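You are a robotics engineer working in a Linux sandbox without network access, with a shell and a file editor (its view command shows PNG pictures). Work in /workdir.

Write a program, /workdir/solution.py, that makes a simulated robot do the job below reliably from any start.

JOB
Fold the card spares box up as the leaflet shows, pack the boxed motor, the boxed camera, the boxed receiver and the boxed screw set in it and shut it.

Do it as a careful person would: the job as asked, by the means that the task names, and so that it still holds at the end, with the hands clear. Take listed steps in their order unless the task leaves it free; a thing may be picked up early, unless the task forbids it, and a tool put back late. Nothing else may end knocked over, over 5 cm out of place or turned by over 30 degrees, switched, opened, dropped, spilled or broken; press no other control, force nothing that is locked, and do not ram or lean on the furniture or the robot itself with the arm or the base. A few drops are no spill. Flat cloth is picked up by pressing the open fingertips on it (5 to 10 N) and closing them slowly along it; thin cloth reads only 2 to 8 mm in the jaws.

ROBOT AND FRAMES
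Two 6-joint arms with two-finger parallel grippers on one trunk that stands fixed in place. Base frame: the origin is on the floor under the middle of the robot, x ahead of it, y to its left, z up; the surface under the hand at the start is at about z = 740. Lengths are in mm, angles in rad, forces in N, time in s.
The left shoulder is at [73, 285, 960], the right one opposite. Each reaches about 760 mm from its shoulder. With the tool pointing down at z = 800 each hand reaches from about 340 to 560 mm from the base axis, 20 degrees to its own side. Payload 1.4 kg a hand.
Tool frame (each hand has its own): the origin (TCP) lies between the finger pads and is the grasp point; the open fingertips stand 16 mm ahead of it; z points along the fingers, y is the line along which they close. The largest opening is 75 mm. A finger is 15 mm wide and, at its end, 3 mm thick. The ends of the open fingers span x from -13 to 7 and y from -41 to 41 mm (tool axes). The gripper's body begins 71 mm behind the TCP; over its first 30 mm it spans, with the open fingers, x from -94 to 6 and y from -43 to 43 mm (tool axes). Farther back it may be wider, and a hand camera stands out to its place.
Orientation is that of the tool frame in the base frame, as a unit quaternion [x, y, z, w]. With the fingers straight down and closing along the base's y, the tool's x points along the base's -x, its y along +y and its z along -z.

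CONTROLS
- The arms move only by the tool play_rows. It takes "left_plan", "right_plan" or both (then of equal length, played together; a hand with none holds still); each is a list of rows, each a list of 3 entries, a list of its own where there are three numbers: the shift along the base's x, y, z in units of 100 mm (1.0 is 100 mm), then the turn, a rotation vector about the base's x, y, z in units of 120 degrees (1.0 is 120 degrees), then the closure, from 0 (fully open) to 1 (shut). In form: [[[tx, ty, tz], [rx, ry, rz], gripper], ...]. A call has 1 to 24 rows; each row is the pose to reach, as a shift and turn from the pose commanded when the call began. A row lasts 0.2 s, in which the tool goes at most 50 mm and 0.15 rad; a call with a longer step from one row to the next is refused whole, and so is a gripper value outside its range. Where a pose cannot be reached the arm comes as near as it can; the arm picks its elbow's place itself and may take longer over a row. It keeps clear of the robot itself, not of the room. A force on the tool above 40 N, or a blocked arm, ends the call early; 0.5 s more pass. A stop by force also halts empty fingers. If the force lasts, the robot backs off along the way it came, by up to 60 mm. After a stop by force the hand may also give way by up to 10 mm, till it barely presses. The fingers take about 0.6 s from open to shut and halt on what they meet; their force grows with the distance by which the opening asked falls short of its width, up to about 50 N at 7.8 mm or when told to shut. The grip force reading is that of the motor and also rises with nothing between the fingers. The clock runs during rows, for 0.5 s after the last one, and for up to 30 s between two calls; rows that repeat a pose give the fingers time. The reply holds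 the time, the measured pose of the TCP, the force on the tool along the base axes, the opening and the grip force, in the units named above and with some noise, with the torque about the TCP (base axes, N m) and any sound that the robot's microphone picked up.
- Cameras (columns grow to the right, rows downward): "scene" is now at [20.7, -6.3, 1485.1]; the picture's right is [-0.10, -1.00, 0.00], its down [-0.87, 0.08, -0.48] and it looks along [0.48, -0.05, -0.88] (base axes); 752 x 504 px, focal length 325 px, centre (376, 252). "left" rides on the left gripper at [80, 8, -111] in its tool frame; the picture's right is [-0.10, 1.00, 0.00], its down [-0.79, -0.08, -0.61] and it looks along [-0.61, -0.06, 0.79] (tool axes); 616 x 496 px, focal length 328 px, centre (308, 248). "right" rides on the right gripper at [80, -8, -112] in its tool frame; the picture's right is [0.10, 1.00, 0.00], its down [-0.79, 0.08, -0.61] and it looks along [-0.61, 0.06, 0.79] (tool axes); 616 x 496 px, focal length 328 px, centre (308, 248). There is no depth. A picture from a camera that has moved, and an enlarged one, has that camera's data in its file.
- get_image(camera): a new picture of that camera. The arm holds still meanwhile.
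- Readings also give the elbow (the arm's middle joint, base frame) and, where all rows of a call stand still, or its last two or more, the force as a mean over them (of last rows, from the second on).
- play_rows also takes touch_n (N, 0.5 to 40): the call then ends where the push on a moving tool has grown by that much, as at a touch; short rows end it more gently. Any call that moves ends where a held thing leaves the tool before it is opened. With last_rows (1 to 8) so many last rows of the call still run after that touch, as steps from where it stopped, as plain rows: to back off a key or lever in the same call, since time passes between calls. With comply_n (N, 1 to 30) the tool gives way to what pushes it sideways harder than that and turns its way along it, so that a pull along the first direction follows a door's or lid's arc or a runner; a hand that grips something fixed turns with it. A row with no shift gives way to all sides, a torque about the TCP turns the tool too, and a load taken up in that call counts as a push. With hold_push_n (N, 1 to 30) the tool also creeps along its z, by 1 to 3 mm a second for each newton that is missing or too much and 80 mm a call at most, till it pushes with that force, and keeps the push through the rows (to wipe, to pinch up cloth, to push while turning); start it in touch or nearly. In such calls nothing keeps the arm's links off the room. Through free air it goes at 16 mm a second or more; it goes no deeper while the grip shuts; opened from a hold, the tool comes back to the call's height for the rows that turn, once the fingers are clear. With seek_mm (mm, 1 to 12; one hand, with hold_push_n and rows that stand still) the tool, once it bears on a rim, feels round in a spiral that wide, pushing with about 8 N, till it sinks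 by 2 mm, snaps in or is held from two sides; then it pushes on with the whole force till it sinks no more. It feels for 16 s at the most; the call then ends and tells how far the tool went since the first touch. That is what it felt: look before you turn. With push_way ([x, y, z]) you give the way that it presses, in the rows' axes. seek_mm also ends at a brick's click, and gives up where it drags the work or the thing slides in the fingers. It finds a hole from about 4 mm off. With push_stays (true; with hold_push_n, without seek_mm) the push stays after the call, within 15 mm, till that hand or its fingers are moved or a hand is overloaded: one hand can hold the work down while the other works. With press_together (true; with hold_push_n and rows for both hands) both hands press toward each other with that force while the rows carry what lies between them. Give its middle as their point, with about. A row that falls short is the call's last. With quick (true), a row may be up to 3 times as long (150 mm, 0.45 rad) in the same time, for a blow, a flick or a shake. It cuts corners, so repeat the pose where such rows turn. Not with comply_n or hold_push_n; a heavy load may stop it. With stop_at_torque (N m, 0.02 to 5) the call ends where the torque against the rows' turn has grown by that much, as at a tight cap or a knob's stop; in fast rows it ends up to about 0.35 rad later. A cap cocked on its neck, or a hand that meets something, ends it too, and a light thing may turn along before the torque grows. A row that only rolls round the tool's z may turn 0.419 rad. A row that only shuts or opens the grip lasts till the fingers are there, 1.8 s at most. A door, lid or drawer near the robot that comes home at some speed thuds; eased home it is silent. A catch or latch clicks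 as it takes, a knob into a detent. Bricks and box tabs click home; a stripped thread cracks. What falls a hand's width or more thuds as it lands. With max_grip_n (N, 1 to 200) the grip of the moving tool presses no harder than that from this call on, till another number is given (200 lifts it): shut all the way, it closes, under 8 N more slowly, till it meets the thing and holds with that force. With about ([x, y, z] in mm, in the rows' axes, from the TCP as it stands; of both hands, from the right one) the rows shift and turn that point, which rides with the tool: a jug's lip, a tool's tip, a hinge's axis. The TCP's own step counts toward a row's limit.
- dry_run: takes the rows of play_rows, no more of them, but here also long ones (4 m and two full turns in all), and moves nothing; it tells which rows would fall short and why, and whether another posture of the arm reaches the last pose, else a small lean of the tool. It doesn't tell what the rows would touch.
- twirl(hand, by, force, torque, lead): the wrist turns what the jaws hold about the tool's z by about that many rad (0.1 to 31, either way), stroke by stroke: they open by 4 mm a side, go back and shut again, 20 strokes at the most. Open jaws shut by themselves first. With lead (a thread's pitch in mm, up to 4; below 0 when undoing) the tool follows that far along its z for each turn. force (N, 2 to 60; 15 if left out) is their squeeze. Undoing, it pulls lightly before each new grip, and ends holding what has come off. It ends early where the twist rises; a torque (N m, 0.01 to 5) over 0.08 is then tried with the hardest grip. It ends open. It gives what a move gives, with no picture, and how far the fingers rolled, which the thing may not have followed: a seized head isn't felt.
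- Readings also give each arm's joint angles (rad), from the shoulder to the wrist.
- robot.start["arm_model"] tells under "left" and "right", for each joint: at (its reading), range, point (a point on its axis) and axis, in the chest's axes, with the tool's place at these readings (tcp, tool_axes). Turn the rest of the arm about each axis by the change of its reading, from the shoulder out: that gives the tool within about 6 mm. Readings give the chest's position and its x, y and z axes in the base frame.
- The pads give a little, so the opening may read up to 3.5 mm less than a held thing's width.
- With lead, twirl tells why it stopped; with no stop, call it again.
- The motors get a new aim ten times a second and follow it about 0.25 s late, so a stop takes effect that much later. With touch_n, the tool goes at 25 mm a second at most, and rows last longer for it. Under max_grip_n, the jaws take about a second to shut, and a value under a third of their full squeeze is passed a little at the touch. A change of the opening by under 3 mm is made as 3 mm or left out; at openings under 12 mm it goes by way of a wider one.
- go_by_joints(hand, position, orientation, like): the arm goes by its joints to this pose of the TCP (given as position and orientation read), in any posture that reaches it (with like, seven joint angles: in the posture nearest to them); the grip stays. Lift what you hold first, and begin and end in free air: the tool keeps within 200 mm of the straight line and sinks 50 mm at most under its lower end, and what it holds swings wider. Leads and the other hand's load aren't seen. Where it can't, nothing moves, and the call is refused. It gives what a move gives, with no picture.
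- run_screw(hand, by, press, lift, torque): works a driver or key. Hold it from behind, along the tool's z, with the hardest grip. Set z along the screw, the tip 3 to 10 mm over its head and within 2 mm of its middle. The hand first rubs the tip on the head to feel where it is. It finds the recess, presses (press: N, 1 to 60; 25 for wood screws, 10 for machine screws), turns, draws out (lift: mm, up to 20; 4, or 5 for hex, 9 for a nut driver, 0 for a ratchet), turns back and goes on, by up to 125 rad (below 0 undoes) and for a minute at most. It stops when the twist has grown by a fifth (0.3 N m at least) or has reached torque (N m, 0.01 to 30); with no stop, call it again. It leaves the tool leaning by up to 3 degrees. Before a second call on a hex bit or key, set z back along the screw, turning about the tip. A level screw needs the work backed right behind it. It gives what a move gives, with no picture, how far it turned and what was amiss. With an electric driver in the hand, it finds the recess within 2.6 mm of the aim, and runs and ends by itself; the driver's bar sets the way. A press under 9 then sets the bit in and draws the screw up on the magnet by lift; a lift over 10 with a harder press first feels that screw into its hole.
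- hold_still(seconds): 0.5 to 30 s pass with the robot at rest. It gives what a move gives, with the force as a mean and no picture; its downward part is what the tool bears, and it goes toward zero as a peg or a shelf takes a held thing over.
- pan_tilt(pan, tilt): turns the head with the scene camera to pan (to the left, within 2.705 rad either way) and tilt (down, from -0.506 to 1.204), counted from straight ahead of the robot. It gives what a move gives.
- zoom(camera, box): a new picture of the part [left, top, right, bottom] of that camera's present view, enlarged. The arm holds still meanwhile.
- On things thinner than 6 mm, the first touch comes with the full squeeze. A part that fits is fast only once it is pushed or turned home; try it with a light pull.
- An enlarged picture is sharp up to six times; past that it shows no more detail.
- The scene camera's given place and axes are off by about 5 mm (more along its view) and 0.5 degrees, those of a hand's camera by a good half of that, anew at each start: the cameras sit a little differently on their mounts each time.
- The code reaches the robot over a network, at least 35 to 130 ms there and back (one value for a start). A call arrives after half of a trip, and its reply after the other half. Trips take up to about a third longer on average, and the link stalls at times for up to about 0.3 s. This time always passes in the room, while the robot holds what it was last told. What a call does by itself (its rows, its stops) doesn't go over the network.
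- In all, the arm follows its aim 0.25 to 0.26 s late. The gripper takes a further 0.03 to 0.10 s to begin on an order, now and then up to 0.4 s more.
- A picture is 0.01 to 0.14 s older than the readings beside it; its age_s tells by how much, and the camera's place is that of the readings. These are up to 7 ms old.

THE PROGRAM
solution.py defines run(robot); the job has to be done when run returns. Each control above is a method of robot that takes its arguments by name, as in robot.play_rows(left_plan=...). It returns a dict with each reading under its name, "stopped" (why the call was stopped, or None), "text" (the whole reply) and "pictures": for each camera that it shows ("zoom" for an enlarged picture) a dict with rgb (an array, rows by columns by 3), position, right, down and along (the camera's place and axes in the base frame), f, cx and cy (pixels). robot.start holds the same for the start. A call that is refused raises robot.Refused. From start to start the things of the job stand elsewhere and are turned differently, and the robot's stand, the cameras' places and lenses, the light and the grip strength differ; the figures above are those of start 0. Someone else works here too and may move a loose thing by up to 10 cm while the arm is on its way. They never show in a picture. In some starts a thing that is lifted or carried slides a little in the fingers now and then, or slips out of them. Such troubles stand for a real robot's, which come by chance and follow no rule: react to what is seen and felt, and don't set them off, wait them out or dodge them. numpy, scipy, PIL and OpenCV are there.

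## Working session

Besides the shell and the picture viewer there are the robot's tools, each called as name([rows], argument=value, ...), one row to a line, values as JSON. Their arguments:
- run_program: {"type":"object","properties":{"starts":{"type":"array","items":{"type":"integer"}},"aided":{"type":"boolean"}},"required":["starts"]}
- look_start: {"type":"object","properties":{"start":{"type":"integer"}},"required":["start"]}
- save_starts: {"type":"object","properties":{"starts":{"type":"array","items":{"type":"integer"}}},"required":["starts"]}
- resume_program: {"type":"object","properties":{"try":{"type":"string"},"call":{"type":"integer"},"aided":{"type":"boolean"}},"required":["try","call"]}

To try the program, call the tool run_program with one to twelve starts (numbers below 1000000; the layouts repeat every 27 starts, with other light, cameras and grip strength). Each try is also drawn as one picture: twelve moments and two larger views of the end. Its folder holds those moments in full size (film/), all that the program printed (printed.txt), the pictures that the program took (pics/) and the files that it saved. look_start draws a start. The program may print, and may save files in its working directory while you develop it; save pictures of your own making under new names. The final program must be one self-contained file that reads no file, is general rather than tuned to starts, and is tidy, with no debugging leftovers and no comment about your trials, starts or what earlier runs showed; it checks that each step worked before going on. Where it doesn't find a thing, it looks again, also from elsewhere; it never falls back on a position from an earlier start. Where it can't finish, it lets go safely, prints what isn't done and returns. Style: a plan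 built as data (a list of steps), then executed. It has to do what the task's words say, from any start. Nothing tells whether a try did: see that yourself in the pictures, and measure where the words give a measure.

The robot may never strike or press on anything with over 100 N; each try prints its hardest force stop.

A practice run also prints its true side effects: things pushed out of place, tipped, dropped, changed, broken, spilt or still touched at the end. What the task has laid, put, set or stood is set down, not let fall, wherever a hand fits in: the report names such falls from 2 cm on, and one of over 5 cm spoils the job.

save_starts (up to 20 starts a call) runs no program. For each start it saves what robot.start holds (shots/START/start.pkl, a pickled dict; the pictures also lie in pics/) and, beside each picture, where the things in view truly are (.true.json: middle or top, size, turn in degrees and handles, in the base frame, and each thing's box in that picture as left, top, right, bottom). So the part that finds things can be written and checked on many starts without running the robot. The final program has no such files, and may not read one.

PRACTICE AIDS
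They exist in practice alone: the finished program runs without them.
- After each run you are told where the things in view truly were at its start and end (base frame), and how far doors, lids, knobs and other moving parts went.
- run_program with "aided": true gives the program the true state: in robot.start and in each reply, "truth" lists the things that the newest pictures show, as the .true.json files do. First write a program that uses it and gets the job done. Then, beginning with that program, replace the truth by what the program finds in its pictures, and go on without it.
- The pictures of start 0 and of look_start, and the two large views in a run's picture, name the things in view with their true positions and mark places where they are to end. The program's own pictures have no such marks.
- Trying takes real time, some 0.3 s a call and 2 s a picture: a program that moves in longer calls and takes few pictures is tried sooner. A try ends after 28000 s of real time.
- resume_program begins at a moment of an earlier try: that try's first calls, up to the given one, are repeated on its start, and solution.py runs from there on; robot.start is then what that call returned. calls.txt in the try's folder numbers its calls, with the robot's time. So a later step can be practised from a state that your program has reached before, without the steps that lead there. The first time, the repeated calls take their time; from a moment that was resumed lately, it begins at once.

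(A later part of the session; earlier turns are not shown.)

```bash
cd /workdir && cat src/55_lid.py src/70_plan.py dev/x.py dev/p.py dev/e3.py dev/go
```

```text
def firm_ear(work, hand):
    """Hook a back ear forward and squeeze it against its side, so that it stays clear of the back wall."""
    rig, box, s = work.rig, work.box, SIDE[hand]
    spot = box.at(-35, -50 * s, CARD)
    holder = standing(rig.arm[OTHER[hand]], spot, box.R @ (-s * Y), 25)
    press_down(rig, {OTHER[hand]: contact(spot, holder, (0, 0, 0), 0.0)}, 17)
    lean = max(5.0, 1.25 * reaching_lean(rig.arm[hand], box.at(110, 96 * s, 0)))
    R = box.R @ ry(-rad(lean)) @ frame(-Z, -X)

    def jaws(u, opening):
        return box.at(u + 6 + 31 * np.tan(rad(lean)), 96.5 * s, 14), R, opening

    approach(rig, {hand: jaws(104, 58.0)})
    rig.move({hand: [jaws(42, 58.0)]}, 50, rest=1)
    rig.move({hand: [jaws(42, 13.0)]}, rest=5)
    work.see("ear")
    rig.move({hand: [jaws(42, 58.0), jaws(42, 58.0), jaws(85, 58.0)]}, 60)
    let_up(rig, HANDS, 60)
    work.box = box.folded(hand + " back ear", 88)


def handle(box, grasp, push=0.0):
    """The right hand's pose on the front wall; grasp is its place along the wall, its lean and its height."""
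    R = box.placing("base")[0] @ rx(rad(grasp[1])) @ frame(-Z, -Y)
    return box.at(-73, grasp[0], grasp[2]), R, 0.0, -push * Z


def take_box(work, grasp):
    rig, box, work.grasp = work.rig, work.box, grasp
    pose = (*handle(box, grasp)[:2], 40.0)
    approach(rig, {"right": drawn_back(pose, 50)})
    rig.move({"right": [pose]}, 50)
    rig.move({"right": [(*pose[:2], 0.0)]}, rest=4)
    check_grip(rig, "right", "front wall", 5.0, 13.0)


def carry_box(work, place, pitch=0.0):
    path = way_to(work.box, *work.place(place))
    work.box = path[-1].pitched(pitch)
    work.rig.move({"right": [lifted(handle(b.pitched(2), work.grasp), 3) for b in path] + [handle(work.box, work.grasp, 4)]}, 50, rest=2)


def leave_box(work, place=None):
    park(work.rig, ["left"])
    if place:
        carry_box(work, place)
    let_go(work, "right", 40.0, 30)


def bring_box(work, grasp, place, pitch=0.0):
    """Take the box by its front wall, carry it to a place and look at it there."""
    if slack(work.rig.arm["right"].joints(*handle(work.box, grasp)[:2])) < 0.05:
        take_box(work, (-12, 30, 17))
        leave_box(work, "middle")
        work.look()
    take_box(work, grasp)
    carry_box(work, place, pitch)
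    work.look(held=True)


def take_flap(work, panel, grip, slope, width=38.0):
    """Pinch a flap with the left hand; the closing jaws bend it up to slope."""
    rig, box = work.rig, work.box
    along, radius, skew, side = grip
    start, depth = box.folds[panel], width - radius
    _, out, _, normal = box.folded(panel, slope).crease(panel)
    R = box.folded(panel, slope).pinch(panel, *grip)[1]

    def jaws(angle, opening=None, back=0.0):
        edge = box.folded(panel, angle).pinch(panel, along, width + back, skew, side)[0]
        opening = depth * np.tan(rad(slope - angle)) + CARD if opening is None else opening
        return edge - depth * out + (opening - CARD) / 2 * normal, R, opening

    approach(rig, {"left": jaws(start, 46.0, 32)}, max(SAFE_HEIGHT, jaws(start)[0][2] + 25))
    rig.move({"left": [jaws(start, 46.0, 2)]}, 40, rest=1)
    work.see("under " + panel)
    midway = jaws((start + slope) / 2)
    rig.move({"left": [(*midway[:2], 34.0)]}, 30, rest=1)
    rig.move({"left": [(*midway[:2], 0.0)]}, rest=5)
    check_grip(rig, "left", panel)
    work.box = box.folded(panel, slope)


def bend(work, panel, grip, *stages):
    """Lead the pinched flap through stages of (its own angle, the back wall's, the lid's); the right hand lays the box flat."""
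    box = work.box
    knots = np.array([(box.folds[panel], box.folds["back wall"], box.folds["lid"], box.pitch), *[(*s, 0) for s in stages]], float)
    steps = np.concatenate([np.linspace(a, b, 2 + int(np.abs(b - a).max() / 8)) for a, b in zip(knots, knots[1:])])
    boxes = [box.folded(panel, a).folded("back wall", b).folded("lid", c).pitched(d) for a, b, c, d in steps]
    work.rig.move({"left": [(*b.pinch(panel, *grip), 0.0, b.crease("lid")[1] - 2 * Z * (b.folds["back wall"] < 6)) for b in boxes],
                   "right": [handle(b, work.grasp, 5) for b in boxes]}, 70, rest=2)
    work.box = boxes[-1]


def raise_lid(work, place, pitch, edge, then=None):
    """With the box tipped, put a finger under the lid's left edge; level the box and push back wall and lid upright."""
    bring_box(work, (-42, 41, 17), place, max(0.0, pitch - work.box.folds["back wall"] / 3))
    rig, box = work.rig, work.box

    def pin(there, force, gap=0.0):
        slope = rad(there.pitch + there.folds["back wall"] + there.folds["lid"])
        R = box.R @ rz(rad(14)) @ rx(-rad(48)) @ frame(-Z, -Y)
        normal = there.crease("lid")[3]
        spot = (FINGER_EDGE, 6.5 * min(1, 2 * slope) * np.sign(R[:, 1] @ -box.R[:, 0]), -30)
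        return contact(there.at(190, edge, -gap, "lid"), R, spot, 0.0, force * normal)

    def state(pitch, back, lid):
        return box.pitched(pitch).folded("back wall", back).folded("lid", lid)

    under = pin(box, 0, 14)
    approach(rig, {"left": (under[0] + 37 * box.R[:, 1], *under[1:3])}, under[0][2] + 60)
    rig.move({"left": [under]}, 40)
    work.see("under")
    back, lid = box.folds["back wall"], box.folds["lid"]
    stages = [(box, 0.3), (state(box.pitch / 2, back / 2 + 14, lid + 2), 2.9), (state(0, max(32, back + box.pitch), lid + 3), 2.6)]
    rig.move({"left": [pin(*stage) for stage in stages], "right": [handle(b, work.grasp, 5) for b, _ in stages]}, 30)
    work.see("32")
    rig.move({"left": [pin(state(0, back, lid + 3), 2.3) for back in (45, 60, 75, 90)] + [pin(state(0, 90, 22), 3.5)]}, 60, rest=2)
    work.see("upright")
    rig.wait(5)
    rig.move({"left": [pin(state(0, back, 10), force) for back, force in ((80, 1), (65, 0.5), (48, 0), (35, 0))]}, 60)
    pose = rig.goal("left")
    rig.move({"left": [(pose[0] + 37 * box.R[:, 1], *pose[1:3])]}, 80)
    work.box = state(0, 44, lid + 5)
    leave_box(work, then)


def fold_flap(work, panel, grasp, grip, slope, end, times, stays, then=None):
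    folds = work.box.folds
    bring_box(work, grasp, panel, 0.46 * max(0.0, 14 - folds["back wall"] - 0.6 * folds["lid"]))
    take_flap(work, panel, grip, slope)
    work.see("taken")
    bend(work, panel, grip, (80, 3, 1))
    for _ in range(times):
        bend(work, panel, grip, (100, 2, 0), (end, 2, 0))
        if times > 1:
            work.rig.wait(10)
    work.see("far")
    bend(work, panel, grip, (100, 3, 1), (stays, 8, 3))
    let_go(work, "left", 36.0, 24)
    leave_box(work, then)


def touching(box, panel, u, v, R, gap=0.0):
    """Where the shut fingertips are over (u, v) of a panel's outer face when some part of the fingers touches it."""
    turn, _ = box.placing(panel)
    hull = np.array([(x, y * (3 + 0.12 * z + 0.0016 * z * z), -z) for z in range(0, 60, 3) for x in (6, -6 - 0.93 * z)
                     for y in (-1, 1)], float) @ R.T @ turn
    outline = np.array(PANELS[panel][3], np.float32)
    over = [cv2.pointPolygonTest(outline, (u + du, v + dv), False) >= 0 for du, dv, _ in hull]
    return box.at(u, v, -hull[over, 2].max() - gap, panel)


def lid_at(box, lid, tuck=None):
    return box.folded("back wall", 90).folded("lid", lid).folded("tuck", box.folds["tuck"] if tuck is None else tuck)


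def lean_lid(work):
    """Hold the box by its front wall and push the back wall upright and the lid a third of the way over."""
    bring_box(work, (-60, 56, 37), "shutting")
    rig, box = work.rig, work.box

    def pin(back, lid, force=0.0, down=0.0, gap=0.0):
        there, total = box.folded("back wall", back).folded("lid", lid), back + lid
        R = box.R @ rz(rad(np.interp(total, (80, 112), (14, 0)))) @ rx(-rad(np.interp(total, (95, 148), (48, 33)))) @ frame(-Z, -Y)
        _, out, _, normal = there.crease("lid")
        return touching(there, "lid", 248, np.interp(total, (70, 105), (68, 45)), R, gap), R, 0.0, force * normal - down * out

    back, lid = box.folds["back wall"], box.folds["lid"]
    behind = pin(back, lid, gap=12)
    approach(rig, {"left": (behind[0] + 50 * box.R[:, 1], *behind[1:3])}, behind[0][2] + 50)
    rig.move({"left": [behind]}, 50)
    rig.move({"left": [pin(back, lid, 0.2), pin(60, lid + 2, 0.7), pin(75, lid + 4, 1.2), pin(90, lid + 5, 1.7), pin(90, 20, 2.3, 0.5),
                       pin(90, 30, 2.1, 1.2)]}, 60, rest=1)
    work.see("120")
    let_go(work, "right", 24.0, 45)
    work.box = lid_at(box, 28)


def on_lid(box, lid, down, forward=0.0, gap=-3.0):
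    """The left hand's open fingertips on the lid, one at its crease: the hand's slope sets the lid's."""
    there = lid_at(box, lid)
    R = there.placing("lid")[0] @ ry(np.pi) @ rx(-rad(30)) @ frame(-Z, Y)
    return contact(there.at(170.5, 4, -gap, "lid"), R, (FINGER_EDGE, 0, 0), FULL_OPENING, box.R @ vec(-forward, 0, -down))


def lower_lid(work):
    """The right hand draws the lid down by its tuck, then the left one holds it there."""
    rig, box = work.rig, work.box
    start, loose = box.folds["back wall"] + box.folds["lid"] - 90, box.folds["tuck"]

    def thumb(lid, tuck, closing=0.0, gap=0.0):
        """On the tuck's outer face, pushing so as to bend it to this angle and to shut the lid with that moment."""
        there = lid_at(box, lid, tuck)
        levers = [np.cross(there.crease(panel)[2], there.at(287, 0, 0, "tuck") - there.crease(panel)[0]) for panel in ("tuck", "lid")]
        R = box.R @ ry(-rad(np.interp(lid, (30, 68), (20, 12)))) @ rx(rad(38)) @ frame(-Z, -Y)
        return contact(there.at(287, -24, -gap, "tuck"), R, leading_spot(R, there.crease("tuck")[3], 0), 0.0,
                       np.linalg.pinv(levers) @ vec(3.8 * (tuck - loose), closing))

    above = thumb(start, loose, 0, 20)
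    rig.travel({"right": (above[0] + box.R @ vec(-10, -15, 10), *above[1:3])})
    rig.move({"right": [above, thumb(start, loose), thumb(start + 4, loose + 9, 200)]}, 30, rest=1)
    work.see("thumb")
    rig.move({"left": [lifted(drawn_back(rig.goal("left"), 25), 15)]}, 60)
    rig.move({"right": [thumb(lid, loose + 10, 210) for lid in np.linspace(start + 4, 67, 4)]}, 40)
    work.see("alone")
    rig.travel({"left": lifted(on_lid(box, 85, 0), 85)})
    rig.move({"left": [on_lid(box, 68, 0, 0, 14)]}, 80)
    rig.move({"left": [on_lid(box, 68, force) for force in (0, 0, 1, 2.5, 4, 5, 6)],
              "right": [thumb(67, loose + 10, closing) for closing in (200, 190, 170, 150, 120, 90, 60)]}, 30, rest=1)
    work.see("backed")
    rig.move({"right": [thumb(68, loose, 0, 14)]}, 30)
    work.box = lid_at(box, 69)
    work.see("held")


def tuck_in(work):
    """Sweep the tuck in with the flat of a finger, and shut the lid past it."""
    rig, box = work.rig, work.box

    def paddle(u, w, lean, push):
        R = box.R @ ry(-rad(lean)) @ rx(rad(38)) @ frame(-Z, -Y)
        return box.at(u, 8, w), R, 0.0, box.R @ vec(push, 0, 0)

    rig.move({"right": [paddle(-106, 84, -4, 0), paddle(-104, 61, -6, 0)]}, 50, rest=1)
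    work.see("before")
    for stage in [(-92, 61, -6, 0.5), (-84, 61, -3, 2.5), (-74, 61, 5, 4.5), (-62, 61, 16, 6.5)]:
        rig.move({"left": [on_lid(box, 68, 6 + 0.4 * stage[3], 0.9 * stage[3])], "right": [paddle(*stage)]}, 20, rest=1)
        work.see("sweep")
    rig.move({"left": [on_lid(box, 76, 13, 6), on_lid(box, 83, 16, 5)], "right": [paddle(-65, 60, 18, 6), paddle(-70, 58, 20, 5)]}, 15, rest=2)
    work.see("in")
    free = paddle(-82, 64, 20, 0)
    rig.move({"left": [on_lid(box, 83, 16, 1), on_lid(box, 83, 16)], "right": [free, drawn_back(free, 30)]}, 30)
    work.see("off")
    rig.move({"left": [on_lid(box, 89, 16)]}, 15, rest=2)
    work.see("home")
    rig.wait(15)
    let_up(rig, HANDS, 80)
    work.box = lid_at(box, 90, 90)


def press_home(work):
    """Press on the front wall over both tabs, which seats them fully."""
    rig, box = work.rig, work.box
    press_down(rig, {hand: (box.at(-73, 62 * s, 49), box.R @ rx(-s * rad(29)) @ frame(-Z, s * Y), 6.0) for hand, s in SIDE.items()}, 20)
    rig.wait(3)
    work.see("pressed")
    let_up(rig, HANDS, 60)


def shut_lid(work):
    lean_lid(work)
    work.look(held=True)
    work.mark("leant")
    lower_lid(work)
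    work.mark("low")
    tuck_in(work)


# ---------------------------------------------------------------- packing

# Part: (length, width, height), and its place in the box.
PARTS = {
    "boxed receiver": ((54, 34, 20), (33, 38)),
    "boxed screw set": ((48, 34, 22), (33, -36)),
    "boxed motor": ((44, 44, 30), (-22, 38)),
    "boxed camera": ((52, 38, 28), (-22, -36)),
}


def pack(work, name):
    rig, box = work.rig, work.box
    (_, width, height), place = PARTS[name]
    foot, yaw = work.find_part(name)

    def jaws(point, heading, opening):
        return point + 9 * Z, rz(heading) @ rx(rad(28)) @ frame(-Z, -Y), opening

    there, low = jaws(foot, yaw, width + 24.0), jaws(box.at(*place, CARD - 2), box.heading, 0.0)
    approach(rig, {"right": lifted(there, 40)}, TABLE + 90)
    rig.move({"right": [there]}, 40)
    rig.move({"right": [(*there[:2], 0.0)]}, rest=7, max_grip_n=18)
    check_grip(rig, "right", name, width - 6, width + 3)
    beside = jaws(box.at(min(place[0], 10), -135, 58), box.heading, 0.0)
    rig.move({"right": [lifted((*there[:2], 0.0), 56), beside, lifted(low, 59)]}, 100, rest=1)
    rig.move({"right": [low]}, 35, rest=1)
    rig.move({"right": [(*low[:2], width + 12.0)]}, rest=3, max_grip_n=200)
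    rig.move({"right": [lifted((*low[:2], width + 12.0), 70)]}, 80)


# ---------------------------------------------------------------- the plan

def places(tray):
    """Where each part of the job is done: the box's middle and its heading."""
    ahead, near, side = tray.middle[0] + 50, tray.middle[0] - 92, tray.left_rim()

    def fixed(x, y, heading):
        return vec(x, y), rad(heading)

    def turned(x, y, turn):
        """The heading counts from the left arm's line of reach."""
        return vec(x, y), np.arctan2(y - 300, x - 60) + rad(turn)

    return {
        "flat": fixed(np.clip(ahead, 360, 395), side + 168, -8),
        "one side up": turned(np.clip(ahead, 365, 395), max(side + 218, 135), 15),
        "folding": fixed(388, side + 150, -8),
        "first raise": fixed(max(near, 368), side + 137, -4),
        "tuck": turned(max(near, 325), side + 155, 85),
        "right wing": turned(max(near, 352), 248, -2),
        "left wing": turned(max(near, 350), max(side + 180, 135), 24),
        "second raise": fixed(max(near, 355), side + 145, -8),
        "packing": fixed(max(near, 340), side + 145, -15),
        "shutting": turned(max(near, 365), side + 160, 35),
        "middle": turned(max(near, 345), side + 240, 15),
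    }


def lies_at(place):
    def done(work):
        middle, heading = work.place(place)
        return norm(work.box.middle - middle) < 16 and abs(deg(work.box.heading - heading)) < 6
    return done


def folded(**least):
    return lambda work: all(work.box.folds[panel.replace("_", " ")] >= angle for panel, angle in least.items())


def packed(name):
    return lambda work: work.is_packed(name)


Step = namedtuple("Step", "name action arguments done")

PLAN = [
    Step("lay the blank straight", lay_blank, (), lies_at("flat")),
    Step("fold the left side up", fold_side, ("left side", (20, 20, -28, -1), "one side up"), folded(left_side=72)),
    Step("fold the right side up", fold_side, ("right side", (0, 22, 33, 1), "folding"), folded(right_side=72)),
    Step("fold the left front ear in", fold_ear, ("left", "front"), folded(left_front_ear=58)),
    Step("fold the right front ear in", fold_ear, ("right", "front"), folded(right_front_ear=58)),
    Step("fold the left back ear in", fold_ear, ("left", "back"), folded(left_back_ear=58)),
    Step("fold the right back ear in", fold_ear, ("right", "back"), folded(right_back_ear=58)),
    Step("set the box back in place", set_back, ("right side", (0, 22, 33, 1), "folding"), lies_at("folding")),
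    Step("raise the front wall", raise_front, (), folded(front_wall=35)),
    Step("set the sides upright", straighten_sides, (), folded(left_side=83, right_side=83)),
    Step("roll the inner wall over", roll_front, (), folded(front_wall=85, wall_top=65, inner_wall=85)),
    Step("firm the left back ear", firm_ear, ("left",), folded(left_back_ear=84)),
    Step("firm the right back ear", firm_ear, ("right",), folded(right_back_ear=84)),
    Step("raise the back wall and lid", raise_lid, ("first raise", 18, 129.8), folded(back_wall=30)),
    Step("fold the tuck in", fold_flap, ("tuck", (-12, 30, 17), (58, 20, -40, -1), 25, 108, 1, 62, "middle"), folded(tuck=45)),
    Step("fold the right wing in", fold_flap, ("right wing", (-58, 56, 36), (22, 20, 20, 1), 50, 150, 2, 88), folded(right_wing=82)),
    Step("fold the left wing in", fold_flap, ("left wing", (-40, 38, 17), (0, 20, -28, -1), 50, 150, 2, 88), folded(left_wing=82)),
    Step("stand the lid up again", raise_lid, ("second raise", 13, 93.2, "packing"), folded(back_wall=30)),
    *[Step("pack the " + name, pack, (name,), packed(name)) for name in PARTS],
    Step("shut the lid", shut_lid, (), folded(back_wall=82, lid=84)),
    Step("press the front wall home", press_home, (), folded(wall_top=85)),
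]


def retreat(rig):
    """Open both hands where they are, draw them back and park them."""
    for _ in range(3):
        try:
            for hand in HANDS:
                pose = rig.goal(hand)
                if pose[0][2] < TABLE + 200:
                    if 1 < rig.arm[hand].width < 60 and rig.arm[hand].grip > 8:
                        pose = (*pose[:2], min(FULL_OPENING, rig.arm[hand].width + 22))
                    rig.move({hand: [pose[:3]] * 3 + [drawn_back(pose, 30), lifted(drawn_back(pose, 30), 60)]}, 60, max_grip_n=200)
            park(rig)
            return
        except Stopped:
            pass


def execute(work, plan, tries=3):
    """Do the steps in order, checking each one; returns those that are not done."""
    for index, step in enumerate(plan):
        for attempt in range(tries + 1):
            if step.done(work):
                break
            if attempt == tries:
                return plan[index:]
            try:
                work.mark(step.name + " %d" % attempt)
                step.action(work, *step.arguments)
                park(work.rig)
            except Failed as trouble:
                print("%s: %s" % (step.name, trouble))
                dbg("FAILED", step.name, trouble)
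                retreat(work.rig)
            work.look()
    return []
SMOKE = False; SEE = True
def truth_pose(T, n):
    b = T['card spares box']; hd = rad(b['yaw'] + 90)
    for k in ('front wall', 'back wall'):
        if k in T and T[k]['n'] == n:
            a = T[k]['axis']; h = np.arctan2(a[1], a[0]) + np.pi / 2; h += np.pi * np.round((hd - h) / np.pi); hd = (hd + 2 * h) / 3; break
    return vec(*b['centre'][:2]), hd
def tname(k): return k.replace('lid wing', 'wing').replace('lid flap', 'tuck').replace('lid tuck', 'tuck')
class Work:
    """dev stand-in: state from truth"""
    def __init__(s, rig, st):
        s.rig = rig; s.hands = HANDS; s.grasp = None; s.turn = 0.; s.pivot = vec(364, 94); s.tray = None; s.done = set(); s.step = ''
        if st:
            s.box = Box(st['middle'], st['angle'], st.get('folds'), st.get('pitch', 0.)); s.off = st.get('off')
            for k in ('grasp', 'turn', 'pivot'):
                if k in st: setattr(s, k, st[k])
            s.tray = Tray(st['tray'], st.get('tray_heading', np.arcsin(np.clip(((st['side'] - st['tray'][1]) / 100) ** 2 - 1, 0, 1)) / 2))
    def place(s, name):
        return places(s.tray)[name]
    def mine(s, p): return s.pivot + s.off + rz(s.turn)[:2, :2] @ (vec(*p[:2]) - s.pivot)
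    def survey(s):
        park(s.rig); middle, angle = find_blank(s.rig); s.box = Box(middle, angle)
        s.pivot, hd = truth_pose(SPY.T, SPY.n); s.off = middle - s.pivot; s.turn = angle - hd
        t = SPY.T['order tray']; s.tray = Tray(s.mine(t['centre']), rad(t['yaw'] + 90) + s.turn)
        dbg('blank', middle, float(deg(angle)), 'off', s.off, float(deg(s.turn)), 'tray', s.tray.middle)
    def mark(s, tag):
        s.step = tag; mark(s.rig, tag, middle=s.box.middle, angle=s.box.heading, folds=s.box.folds, pitch=s.box.pitch, off=s.off, grasp=s.grasp, turn=s.turn, pivot=s.pivot, side=s.tray.left_rim(), tray=s.tray.middle, tray_heading=s.tray.heading)
    def loc(s, h):
        p, R = s.rig.arm[h].pose(); b = s.box; z = b.R.T @ R[:, 2]
        return '%s %s l%.0f,%.0f o%.1f F%s' % (h[0].upper(), np.round(b.R.T @ (p - b.at(0, 0, 0))).astype(int), deg(np.arctan2(-z[0], -z[2])), deg(np.arctan2(-z[1], -z[2])), s.rig.arm[h].width, np.round(b.R.T @ s.rig.arm[h].force).astype(int))
    def shot(s, tag):
        SPY.expected = s.box; SPY.tag = tag; SPY.step = s.step
        return s.rig.overview([s.box.at(*uv, 0, k) + d for k in PANELS for uv in PANELS[k][3] for d in (vec(30, 30, 0), vec(-30, -30, 0))])
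    def tell(s, tag):
        SPY.show(tag); _OUT[-1] += ' | ' + ' '.join(s.loc(h) for h in s.hands if s.rig.arm[h].pose()[0][2] < 960)
    def see(s, tag=''):
        if SEE and not SMOKE: s.shot(tag); s.tell('  ' + tag)
    def look(s, held=False):
        s.shot('held' if held else 'look')
        if SMOKE: return
        T = SPY.T; n0 = SPY.n; b = T['card spares box']; m, hd = truth_pose(T, SPY.n); hd += s.turn
        def fresh(): return {tname(k): t['now'] for k, t in T.items() if 'now' in t and t['n'] >= n0}
        for panel in ('lid', 'front wall', 'right side', 'tuck', 'right wing', 'left wing', 'right back ear', 'right front ear'):
            if panel not in fresh():
                m0, out, _, _ = s.box.crease(panel); SPY.tag = 'peek'; s.rig.overview([m0 + 20 * out + d for d in (20 * X, -20 * X)])
        pitch = deg(np.arcsin(np.clip((b['centre'][2] - 741.3) / 78, -1, 1))); pitch = max(pitch, 0) if b['tilt'] > 1 and held else 0
        s.box = Box(s.mine(m) + 78 * (1 - np.cos(rad(pitch))) * vec(np.cos(hd), np.sin(hd)), hd, {**s.box.folds, **fresh()}, pitch)
        for t in T.values():
            if t['n'] >= n0: t['n'] = SPY.n
        SPY.cams[n0 - SPY.n - 1]['truth'] = (s.box.middle, s.box.heading, s.box.folds, s.box.pitch, set(fresh()))
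        s.tell('LOOK')
    def find_part(s, name):
        SPY.tag = 'tray'; s.rig.overview([vec(*s.tray.middle, 744) + d for d in (110 * X, -110 * X, 110 * Y, -110 * Y)])
        t = SPY.T[name]; s.done.add(name)
        return vec(*s.mine(t['centre']), 744), rad(t['yaw'] + 90) + s.turn
    def is_packed(s, name):
        if SMOKE or name not in s.done: return name in s.done
        SPY.tag = 'inside'; s.rig.overview([s.box.at(u, v, 0) for u in (-70, 70) for v in (-90, 90)])
        p = s.box.R.T @ (vec(*s.mine(SPY.T[name]['centre']), SPY.T[name]['centre'][2]) - s.box.at(0, 0, 0)); dbg('   ', name, p, SPY.T[name]['tilt'])
        return abs(p[0]) < 60 and abs(p[1]) < 80 and p[2] < 25
def begin_work(rig):
    w = Work(rig, None); w.survey()
    if not SMOKE:
        for h in HANDS: calibrate(rig, h, w.box.middle, w.box.heading)
    w.look()
    return w
def part(first='', last=None):
    names = [s.name for s in PLAN]; a = [i for i, n in enumerate(names) if first in n][0]; b = [i for i, n in enumerate(names) if last in n][0] if last else 99
    return PLAN[a:b + 1]
def smoke_plan(plan):
    """in the smoke test every step runs once"""
    def once():
        seen = []
        return lambda w: bool(seen) or seen.append(1)
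    return [s._replace(done=once()) for s in plan] if SMOKE else plan
def go(w, first='', last=None):
    left = execute(w, smoke_plan(part(first, last))); dbg('LEFT', [s.name for s in left[:1]]); w.mark('end')
def experiment(rig, st):
    go(begin_work(rig))
#!/bin/bash
# go EXP [RUN TAG]: build with helpers and smoke test (LAY="0 2 10" for layouts)
cd /workdir; cat dev/x.py dev/p.py $1 > /tmp/e.py; dev/b.sh /tmp/e.py $2 "$3" && python3 dev/smoke.py $LAY
```

```bash
cd /workdir && cat dev/dbg.py dev/ds.py dev/v.py dev/v1.py dev/v2.py dev/b.sh dev/oo; ls keep keep/058 runs | head -130 | tr '\n' ' '
```

```text
# ---- dev only
import pickle, base64, zlib, time, traceback
np.set_printoptions(suppress=True, precision=1, linewidth=200)
_OUT = []; ONLY = []
def dbg(*a):
    _OUT.append(' '.join('%.2f' % x if isinstance(x, float) else str(x) for x in a))
class Spy:
    """wraps robot: logs calls, keeps truth"""
    def __init__(s, robot, n0=0):
        s._r = robot; s.start = robot.start; s.Refused = robot.Refused; s.n = n0; s.log = []; s.T = {}; s.cams = []; s.states = {}
        s._truth(robot.start)
    def _truth(s, r):
        t = r.get('truth') or []
        for a in (t['things'] if isinstance(t, dict) else t): s.T[a['name'].replace('card spares box ', '')] = dict(a, n=s.n)
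    def __getattr__(s, name):
        f = getattr(s._r, name)
        def call(**kw):
            r = f(**kw); s.n += 1; s._truth(r)
            extra = [l for l in r['text'].split('\n') if l and not l.startswith(('t:', 'left_', 'right_', 'chest', 'head', 'left joints', 'right joints', 'stops so far'))]
            if extra and name not in ('get_image', 'zoom'): dbg('  #', s.n, ' | '.join(extra)[:260])
            s.log.append(dict({k: v for k, v in r.items() if k not in ('pictures', 'text')}, n=s.n, name=name))
            return r
        return call
    def show(s, tag=''):
        b = s.T.get('card spares box')
        if not b: return
        ab = {'inner wall': 'in', 'wall top': 'top', 'front wall': 'F', 'back wall': 'B', 'left side': 'L', 'right side': 'R', 'lid': 'lid'}
        dbg(s.n, tag, '| box', '%d,%d,%d %d %d' % (*b['centre'], b['yaw'], b['tilt']), '' if b['n'] == s.n else '(old)', ' '.join(('%s=%.1f' if ONLY else '%s=%.0f') % (ab.get(k) or ''.join(w[0] for w in k.split()), t['now']) for k, t in sorted(s.T.items()) if 'now' in t and t['n'] == s.n and abs(t['now']) > .5 and (not ONLY or any(o in k for o in ONLY))))
def _wrap(name):
    f = getattr(Rig, name)
    def g(self, *a, **k):
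        c = f(self, *a, **k)
        SPY.cams.append(dict(n=SPY.n, p=c.p, R=c.R, f=c.f, centre=c.centre, T={k: dict(t) for k, t in SPY.T.items()}, kind=a[0] if name == 'look' else 'scene', tag=SPY.__dict__.get('tag', ''), step=SPY.__dict__.get('step', ''), expected=(lambda b: b and (b.middle, b.heading, b.folds, b.pitch))(SPY.__dict__.get('expected')), q={h: self.arm[h].q for h in HANDS}, width={h: self.arm[h].width for h in HANDS}, error={h: self.arm[h].error for h in HANDS}, goal={h: self.arm[h].goal for h in HANDS}, force={h: self.arm[h].force for h in HANDS}))
        return c
    setattr(Rig, name, g)
_wrap('look'); _wrap('overview')
def mark(rig, tag, **extra):
    SPY.states[tag] = dict(n=SPY.n, arms={h: pickle.loads(pickle.dumps(rig.arm[h].__dict__)) for h in HANDS}, scene=(rig.scene.p, rig.scene.R, rig.scene.f, rig.scene.centre), extra=pickle.loads(pickle.dumps(extra)))
    dbg('MARK', tag, 'call', SPY.n)
def begin(robot):
    global SPY
    if STATE is None:
        SPY = Spy(robot); return Rig(SPY), None
    st = pickle.loads(zlib.decompress(base64.b64decode(STATE)))
    SPY = Spy(robot, st['n']); rig = Rig.__new__(Rig); rig.robot = SPY; rig.heard = []; rig.arm = {}
    for h in HANDS:
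        rig.arm[h] = Arm.__new__(Arm); rig.arm[h].__dict__.update(dict(dict(strained=st['arms'][h]['goal'], push=NO_PUSH, astray=True), **st['arms'][h]))
    rig.scene = Camera(np.zeros((504, 752, 3), np.uint8), *st['scene'])
    return rig, st['extra']
def run(robot):
    rig, st = begin(robot)
    try: experiment(rig, st)
    except Exception: dbg(traceback.format_exc()[-700:]); print('EXC')
    try: SPY.tag = 'end'; rig.overview([(x, y, TABLE) for x in (120, 820) for y in (-250, 500)])
    except Exception: pass
    pickle.dump(dict(log=SPY.log, cams=SPY.cams, states=SPY.states), open('log.pkl', 'wb'))
    open('out.txt', 'w').write('\n'.join(l for l in _OUT if l) + '\n')
"""datasets: pictures with logged camera, truth and joints"""
import pickle, glob, json, os
from PIL import Image
exec(open('/workdir/dev/off.py').read())
def load(run):
    d = run if os.path.isdir(run) else [p for p in ('/workdir/keep/054/' + run, '/workdir/keep/' + run, '/workdir/runs/' + run) if os.path.isdir(p)][0]
    L = pickle.load(open(d + '/log.pkl', 'rb')); fs = [f for f in sorted(glob.glob(d + '/pics/*.png'), key=lambda f: int(os.path.basename(f).split('_')[0])) if '/000_' not in f]
    fs = fs[-len(L['cams']):]
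    for c, f in zip(L['cams'], fs): c['file'] = f
    return L
def cam(c): return Camera(np.asarray(Image.open(c['file']).convert('RGB')), c['p'], c['R'], c['f'], c['centre'])
def arm_of(c, h):
    a = Arm.__new__(Arm); a.hand = h; a.base = vec(60, 300 * SIDE[h], 900); a.error = c['error'][h]; a.q = a.strained = c['q'][h]; return a
def true_spheres(c, h):
    a = arm_of(c, h); s = spheres(h, a.q + a.offsets(a.q, a.error), c['width'][h]); s[:, :3] = a.base + (s[:, :3] - a.base) @ expm(a.error[6:9]).T + a.error[9:12]; return s
def sheet(ims, cols, w, name='m'):
    h = int(w * min(i.shape[0] / i.shape[1] for i in ims)); W = Image.new('RGB', (w * cols, h * ((len(ims) + cols - 1) // cols)))
    for k, i in enumerate(ims):
        s = min(w / i.shape[1], h / i.shape[0]); W.paste(Image.fromarray(np.ascontiguousarray(i)).resize((int(i.shape[1] * s), int(i.shape[0] * s)), Image.LANCZOS), (k % cols * w, k // cols * h))
    W.save('/workdir/pics/%s.png' % name)
exec(open('/workdir/dev/ds.py').read())
import time
RUNS = sorted(glob.glob('/workdir/keep/05[5789]/*') + glob.glob('/workdir/keep/06*/*'))
def looks(runs=RUNS, every=False):
    out = []
    for d in runs:
        L = load(d)
        for c in L['cams']:
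            if 'truth' in c or (every and c['kind'] == 'scene' and c['tag'] not in ('peek', 'tray', 'inside', 'end') and c.get('expected')):
                c['run'] = d.split('/')[-1].replace('_start', '/'); out.append(c)
    return out
def B(t): return Box(t[0], t[1], t[2], t[3])
def show(a, lo=-45, hi=45): return np.repeat((np.clip((a[::-1, ::-1] - lo) / (hi - lo), 0, 1) * 255).astype(np.uint8)[..., None], 3, 2)
def hulls(c):
    H = []
    for h in HANDS:
        a = arm_of(c, h); a.width = c['width'][h]; H += a.hulls()
    return H
AB = ['x', 'y', 'hd', 'pitch'] + [{'inner wall': 'in', 'wall top': 'top', 'front wall': 'F', 'back wall': 'B', 'left side': 'L', 'right side': 'R', 'lid': 'lid', 'tuck': 'tk'}.get(k) or ''.join(w[0] for w in k.split()) for k in FLAPS]
def view_of(c, b=None): return View(cam(c), box_corners(b or B(c['expected']))[0], 45, hulls(c))
def overlay(c, *boxes):
    k = cam(c); im = cv2.resize(k.rgb, None, fx=2, fy=2, interpolation=cv2.INTER_CUBIC); allp = []
    for b, col in zip(boxes, ((255, 0, 0), (0, 160, 255), (0, 255, 0))):
        px = 2 * k.project(box_corners(b)[0]) - .5; allp.append(px)
        for o, ring, n, cut in FACES:
            if n[2] > .5: cv2.polylines(im, [np.round(16 * px[ring]).astype(np.int32)], True, col, 1, cv2.LINE_AA, 4)
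    allp = np.concatenate(allp); m = (allp.min(0) + allp.max(0)) / 2; r = np.ptp(allp, axis=0).max() / 2 + 30
    return cv2.warpAffine(im, np.array([[1, 0, r - m[0]], [0, 1, r - m[1]]]), (int(2 * r), int(2 * r)))
def truth_of(c):
    t = B(c['truth']).numbers(); ok = np.array([1, 1, 1, 1] + [k in c['truth'][4] for k in FLAPS], bool); return t, ok
exec(open('/workdir/dev/v.py').read())
import multiprocessing, sys
cv2.setNumThreads(1)
def chain_run(d):
    """as the program would: the expectation is the last estimate plus what the step changed"""
    out = []; est = tr = None; I = NUMBERS.index
    for c in looks([d]):
        if c['run'].startswith('055') and c['step'].startswith(('shut', 'low')) and c['n'] > 600 or c['run'] == '058/36' and c['n'] > 290: break
        e = B(c['expected']).numbers(); st = c['step']
        if est is not None: e = np.where((np.abs(e - tr) < 1e-6) & (np.arange(len(e)) > 3), est, e)
        if st.startswith('raise the front') and e[I('front wall')] == 45: e[4:7] = 50, 1, 1
        if st.startswith(('raise the back', 'stand')) and c['tag'] == 'look': e[I('lid')] = 2
        if e[I('tuck')] == 62: e[I('tuck')] = 56
        tr, ok = truth_of(c); fixed = [] if c['tag'] == 'held' else ['pitch']
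        if tr[I('wall top')] > 65 and tr[I('front wall')] > 85:
            for k, a in LOCKED.items(): e[I(k)] = a
            fixed += list(LOCKED); ok[[I('wall top'), I('inner wall')]] = False
        t = time.time(); f = Fit(view_of(c, Box.of(e)), Box.of(e), fixed); est = f.solve().numbers(); t = time.time() - t
        c0 = f.cost(est, 2); f.x = np.where(ok & f.free, tr, est); f.refine(2, 2)
        out.append(dict(c=c, e=e, est=est, tr=tr, ok=ok, t=t, q=f.cost(f.x, 2) - c0, alt=f.x))
        if (np.abs(est - tr) * ok)[:3].max() > 5: est = f.x
    return out
if __name__ == '__main__':
    runs = [r for r in RUNS if len(sys.argv) < 2 or any(a in r for a in sys.argv[1:])]
    R = sum(multiprocessing.Pool(2).map(chain_run, runs, 1), []); pickle.dump(R, open('/tmp/v1.pkl', 'wb'))
    E = np.array([np.where(r['ok'], r['est'] - r['tr'], np.nan) for r in R])
    print(len(R), 'looks', '%.1f s' % np.mean([r['t'] for r in R]))
    print(' '.join('%s %.1f/%.1f/%.1f' % (a, np.nanmedian(e), np.nanpercentile(np.abs(e), 68), np.nanpercentile(np.abs(e), 95)) for a, e in zip(AB, E.T)))
    lim = np.array([3, 3, 1.5, 3] + [14 if k in ('wall top', 'inner wall') else 8 for k in FLAPS]); n = 0
    for i, (r, e) in enumerate(zip(R, E)):
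        bad = np.flatnonzero(np.abs(np.nan_to_num(e)) > lim)
        if len(bad):
            n += 1
            if n < int(os.environ.get('N', 45)): print(i, r['c']['run'], r['c']['n'], r['c']['step'][:20], r['c']['tag'][0], '%+.0f' % r['q'], ' '.join('%s %.0f>%.0f(%.0f)' % (AB[j], r['e'][j], r['est'][j], r['tr'][j]) for j in bad)[:130])
    print('bad', n)
"""show results of v1: indices"""
exec(open('/workdir/dev/v.py').read())
import sys
R = pickle.load(open('/tmp/v1.pkl', 'rb')); ims = []
for i in map(int, sys.argv[1:]):
    r = R[i]; t = np.where(r['ok'], r['tr'], r['est']); ims.append(overlay(r['c'], Box.of(r['est']), *([Box.of(t)] if os.environ.get('T', '1') == '1' else [])))
    print(i, ' '.join('%s %.0f%s' % (a, e, '(%.0f)' % u if o and abs(e - u) > 2 else '') for a, e, u, o in zip(AB, r['est'], r['tr'], r['ok'])))
sheet(ims, min(3, len(ims)) if len(ims) != 4 else 2, 660 if len(ims) != 4 else 800)
#!/bin/bash
# b.sh EXP.py [RUN TAG]
cd /workdir
{ cat src/*.py dev/dbg.py
if [ -n "$2" ]; then python3 -c "
import pickle,zlib,base64,glob,sys
r=sorted(glob.glob('runs/$2*'))[-1]
s=pickle.load(open(r+'/log.pkl','rb'))['states']['$3']
print('STATE = %r'%base64.b64encode(zlib.compress(pickle.dumps(s))).decode()); print('resume',r[5:],s['n'],file=sys.stderr)"
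else echo "STATE = None"; fi
cat $1; } > solution.py
python3 -c "import solution"
#!/bin/bash
# oo RUN [from-pattern] : compact out.txt
cd /workdir; d=$(ls -d runs/$1* | tail -1)
sed -n "/${2:-.}/,\$p" $d/out.txt | sed 's/^MARK/M/; s/| box/|/; s/ call [0-9]*$//; s/approached as far as the arm can: //' | python3 -c "
import sys,re
last={}
for l in sys.stdin:
    l=l.rstrip()
    def f(m):
        k,v=m.group(1),float(m.group(2)); o=last.get(k)
        if o is not None and abs(o-v)<2.5: return ''
        last[k]=v; return m.group(0)
    print(re.sub(r' +',' ',re.sub(r'\b([A-Za-z]+)=(-?[\d.]+) ?',f,l))[:${3:-200}])"
keep: 044_start1 048_start1 054 055 056 057 058 50_fold_052.py src_048 src_056  keep/058: 058_start14 058_start27 058_start29 058_start35 058_start36 058_start7  runs: 003_start0 004_start0 005_start1 005_start14 005_start25 006_start1 007_start1 008_start1 009_start1 010_start1 011_start1 012_start1 013_start1 014_start1 015_start1 016_start1 017_start1 018_start1 019_start1 020_start1 021_start1 022_start1 023_start1 024_start1 025_start1 026_start1 027_start1 028_start1 029_start1 030_start1 031_start1 032_start1 033_start1 034_start1 035_start1 036_start1 037_start1 038_start1 039_start1 040_start1 041_start1 042_start1 043_start1 044_start1 045_start1 046_start1 047_start1 048_start1 049_start1 050_start1 051_start1 052_start1 053_start1 054_start0 054_start10 054_start2 054_start20 054_start21 054_start23 055_start0 055_start10 055_start2 055_start20 055_start21 055_start23 056_start10 057_start27 057_start29 057_start35 057_start36 057_start45 057_start47 057_start48 057_start50 058_start14 058_start27 058_start29 058_start35 058_start36 058_start7 
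```

```bash
cd /workdir && for s in 27 36 29 14 7 35; do echo "== $s"; dev/oo 058_start$s 'roll the inner wall over 0' 190 | sed -n '1,/LOOK/p' | tail -n +5; done
```

```text
== 27
255 237 | 381,32,741 -96 0 in=45 lfe=90 | L [-66 15 25] l-3,34 o26.9 F[1 2 8] R [ 40 -45 0] l-2,-29 o74.8 F[ 1 -1 23]
259 shut | 381,32,741 -96 0 F=88 in=74 top=88 | L [-70 16 23] l-2,35 o17.1 F[1 0 3] R [ 41 -45 0] l-2,-29 o74.8 F[ 1 -2 24]
262 alone | 389,31,742 -96 0 B=1 in=97 top=74 | L [-63 15 24] l-5,35 o12.6 F[2 1 2]
264 leant | 389,31,741 -96 0 F=91 in=103 top=77 | L [-69 14 20] l13,35 o12.3 F[ 2 -2 20]
272 LOOK | 382,56,741 -102 0 F=49 in=58 lfe=84 L=86 rfe=85 top=54 |
== 36
282 237 | 382,62,741 -96 0 in=43 lfe=90 | L [-66 14 24] l-4,35 o29.1 F[1 0 7] R [ 37 -41 -1] l-1,-30 o74.5 F[ 1 1 20]
286 shut | 383,62,741 -96 0 F=88 in=72 top=89 | L [-71 15 24] l-2,35 o17.4 F[1 0 2] R [ 37 -41 -1] l-1,-30 o74.5 F[ 0 1 21]
 # 287 right hand out of reach, row 10 (row 10: the arm would meet the other arm; short by 5.0 mm and 0.0 rad)
290 alone | 386,61,742 -96 0 B=3 in=84 top=82 | L [-69 15 24] l-3,35 o15.4 F[0 0 1]
292 leant | 386,61,741 -96 0 F=91 in=109 top=72 | L [-77 16 21] l15,36 o13.4 F[ 1 0 19]
299 LOOK | 319,415,947 -2 23 |
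== 29
255 237 | 386,99,741 -98 0 in=43 | L [-66 16 23] l-3,34 o29.4 F[1 1 7] R [ 41 -47 2] l-2,-29 o74.9 F[ 0 -2 26]
259 shut | 386,99,741 -98 0 in=83 top=83 | L [-72 16 23] l-2,35 o15.4 F[0 1 3] R [ 41 -47 2] l-2,-29 o74.9 F[ 0 -2 25]
262 alone | 393,98,742 -98 0 B=2 F=90 in=105 top=71 | L [-67 16 24] l-4,35 o10.1 F[ 1 -1 0]
 # 263 heard: click, click
264 leant | 392,99,741 -98 0 in=92 top=88 | L [-72 17 18] l14,35 o12.9 F[ 0 -2 19]
272 LOOK | 390,100,741 -99 0 in=102 top=77 |
== 14
271 237 | 377,113,741 -98 0 in=44 | L [-66 16 24] l-3,34 o29.0 F[1 0 8] R [ 41 -45 1] l-2,-30 o74.6 F[-1 -1 22]
275 shut | 378,113,741 -98 0 in=94 top=76 | L [-72 16 23] l-2,35 o13.7 F[1 0 3] R [ 41 -45 0] l-2,-29 o74.6 F[-1 -2 23]
278 alone | 378,113,744 -98 2 B=3 F=90 in=109 top=71 | L [-75 17 23] l-2,35 o8.4 F[ 1 -1 2]
 # 279 heard: click, click
280 leant | 377,114,741 -98 0 in=89 top=91 | L [-80 18 19] l16,35 o13.9 F[-1 -3 19]
289 LOOK | 379,114,741 -99 0 in=97 top=82 |
== 7
297 237 | 387,117,741 -96 0 in=43 lfe=91 | L [-64 16 23] l-4,33 o29.5 F[0 0 8] R [ 44 -47 3] l-3,-30 o74.8 F[-1 -2 25]
301 shut | 387,117,741 -96 0 F=88 in=76 rfe=90 top=87 | L [-70 16 23] l-2,35 o17.2 F[0 0 4] R [ 44 -47 3] l-3,-30 o74.8 F[-2 -3 25]
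304 alone | 390,117,742 -96 0 B=2 in=86 top=80 | L [-68 16 23] l-3,35 o15.2 F[0 0 1]
 # 305 heard: click, click
306 leant | 393,116,741 -96 0 F=91 in=98 | L [-71 20 19] l14,34 o13.2 F[-1 -2 21]
315 LOOK | 392,117,741 -97 0 |
== 35
284 237 | 393,155,741 -99 0 in=45 lfe=90 | L [-66 16 23] l-3,34 o28.9 F[1 0 7] R [ 42 -44 2] l-2,-30 o75.0 F[ 2 0 19]
288 shut | 393,155,741 -99 0 in=87 top=80 | L [-71 18 22] l-3,35 o15.4 F[-1 1 2] R [ 43 -44 2] l-2,-30 o75.0 F[ 1 0 20]
291 alone | 395,155,743 -99 0 B=2 in=106 top=70 | L [-71 18 23] l-3,35 o10.3 F[ 0 0 -1]
 # 292 heard: click, click
293 leant | 394,157,741 -99 0 in=90 top=90 | L [-79 18 17] l15,35 o14.1 F[ 0 -1 19]
301 LOOK | 400,155,741 -99 0 in=99 top=80 |
```

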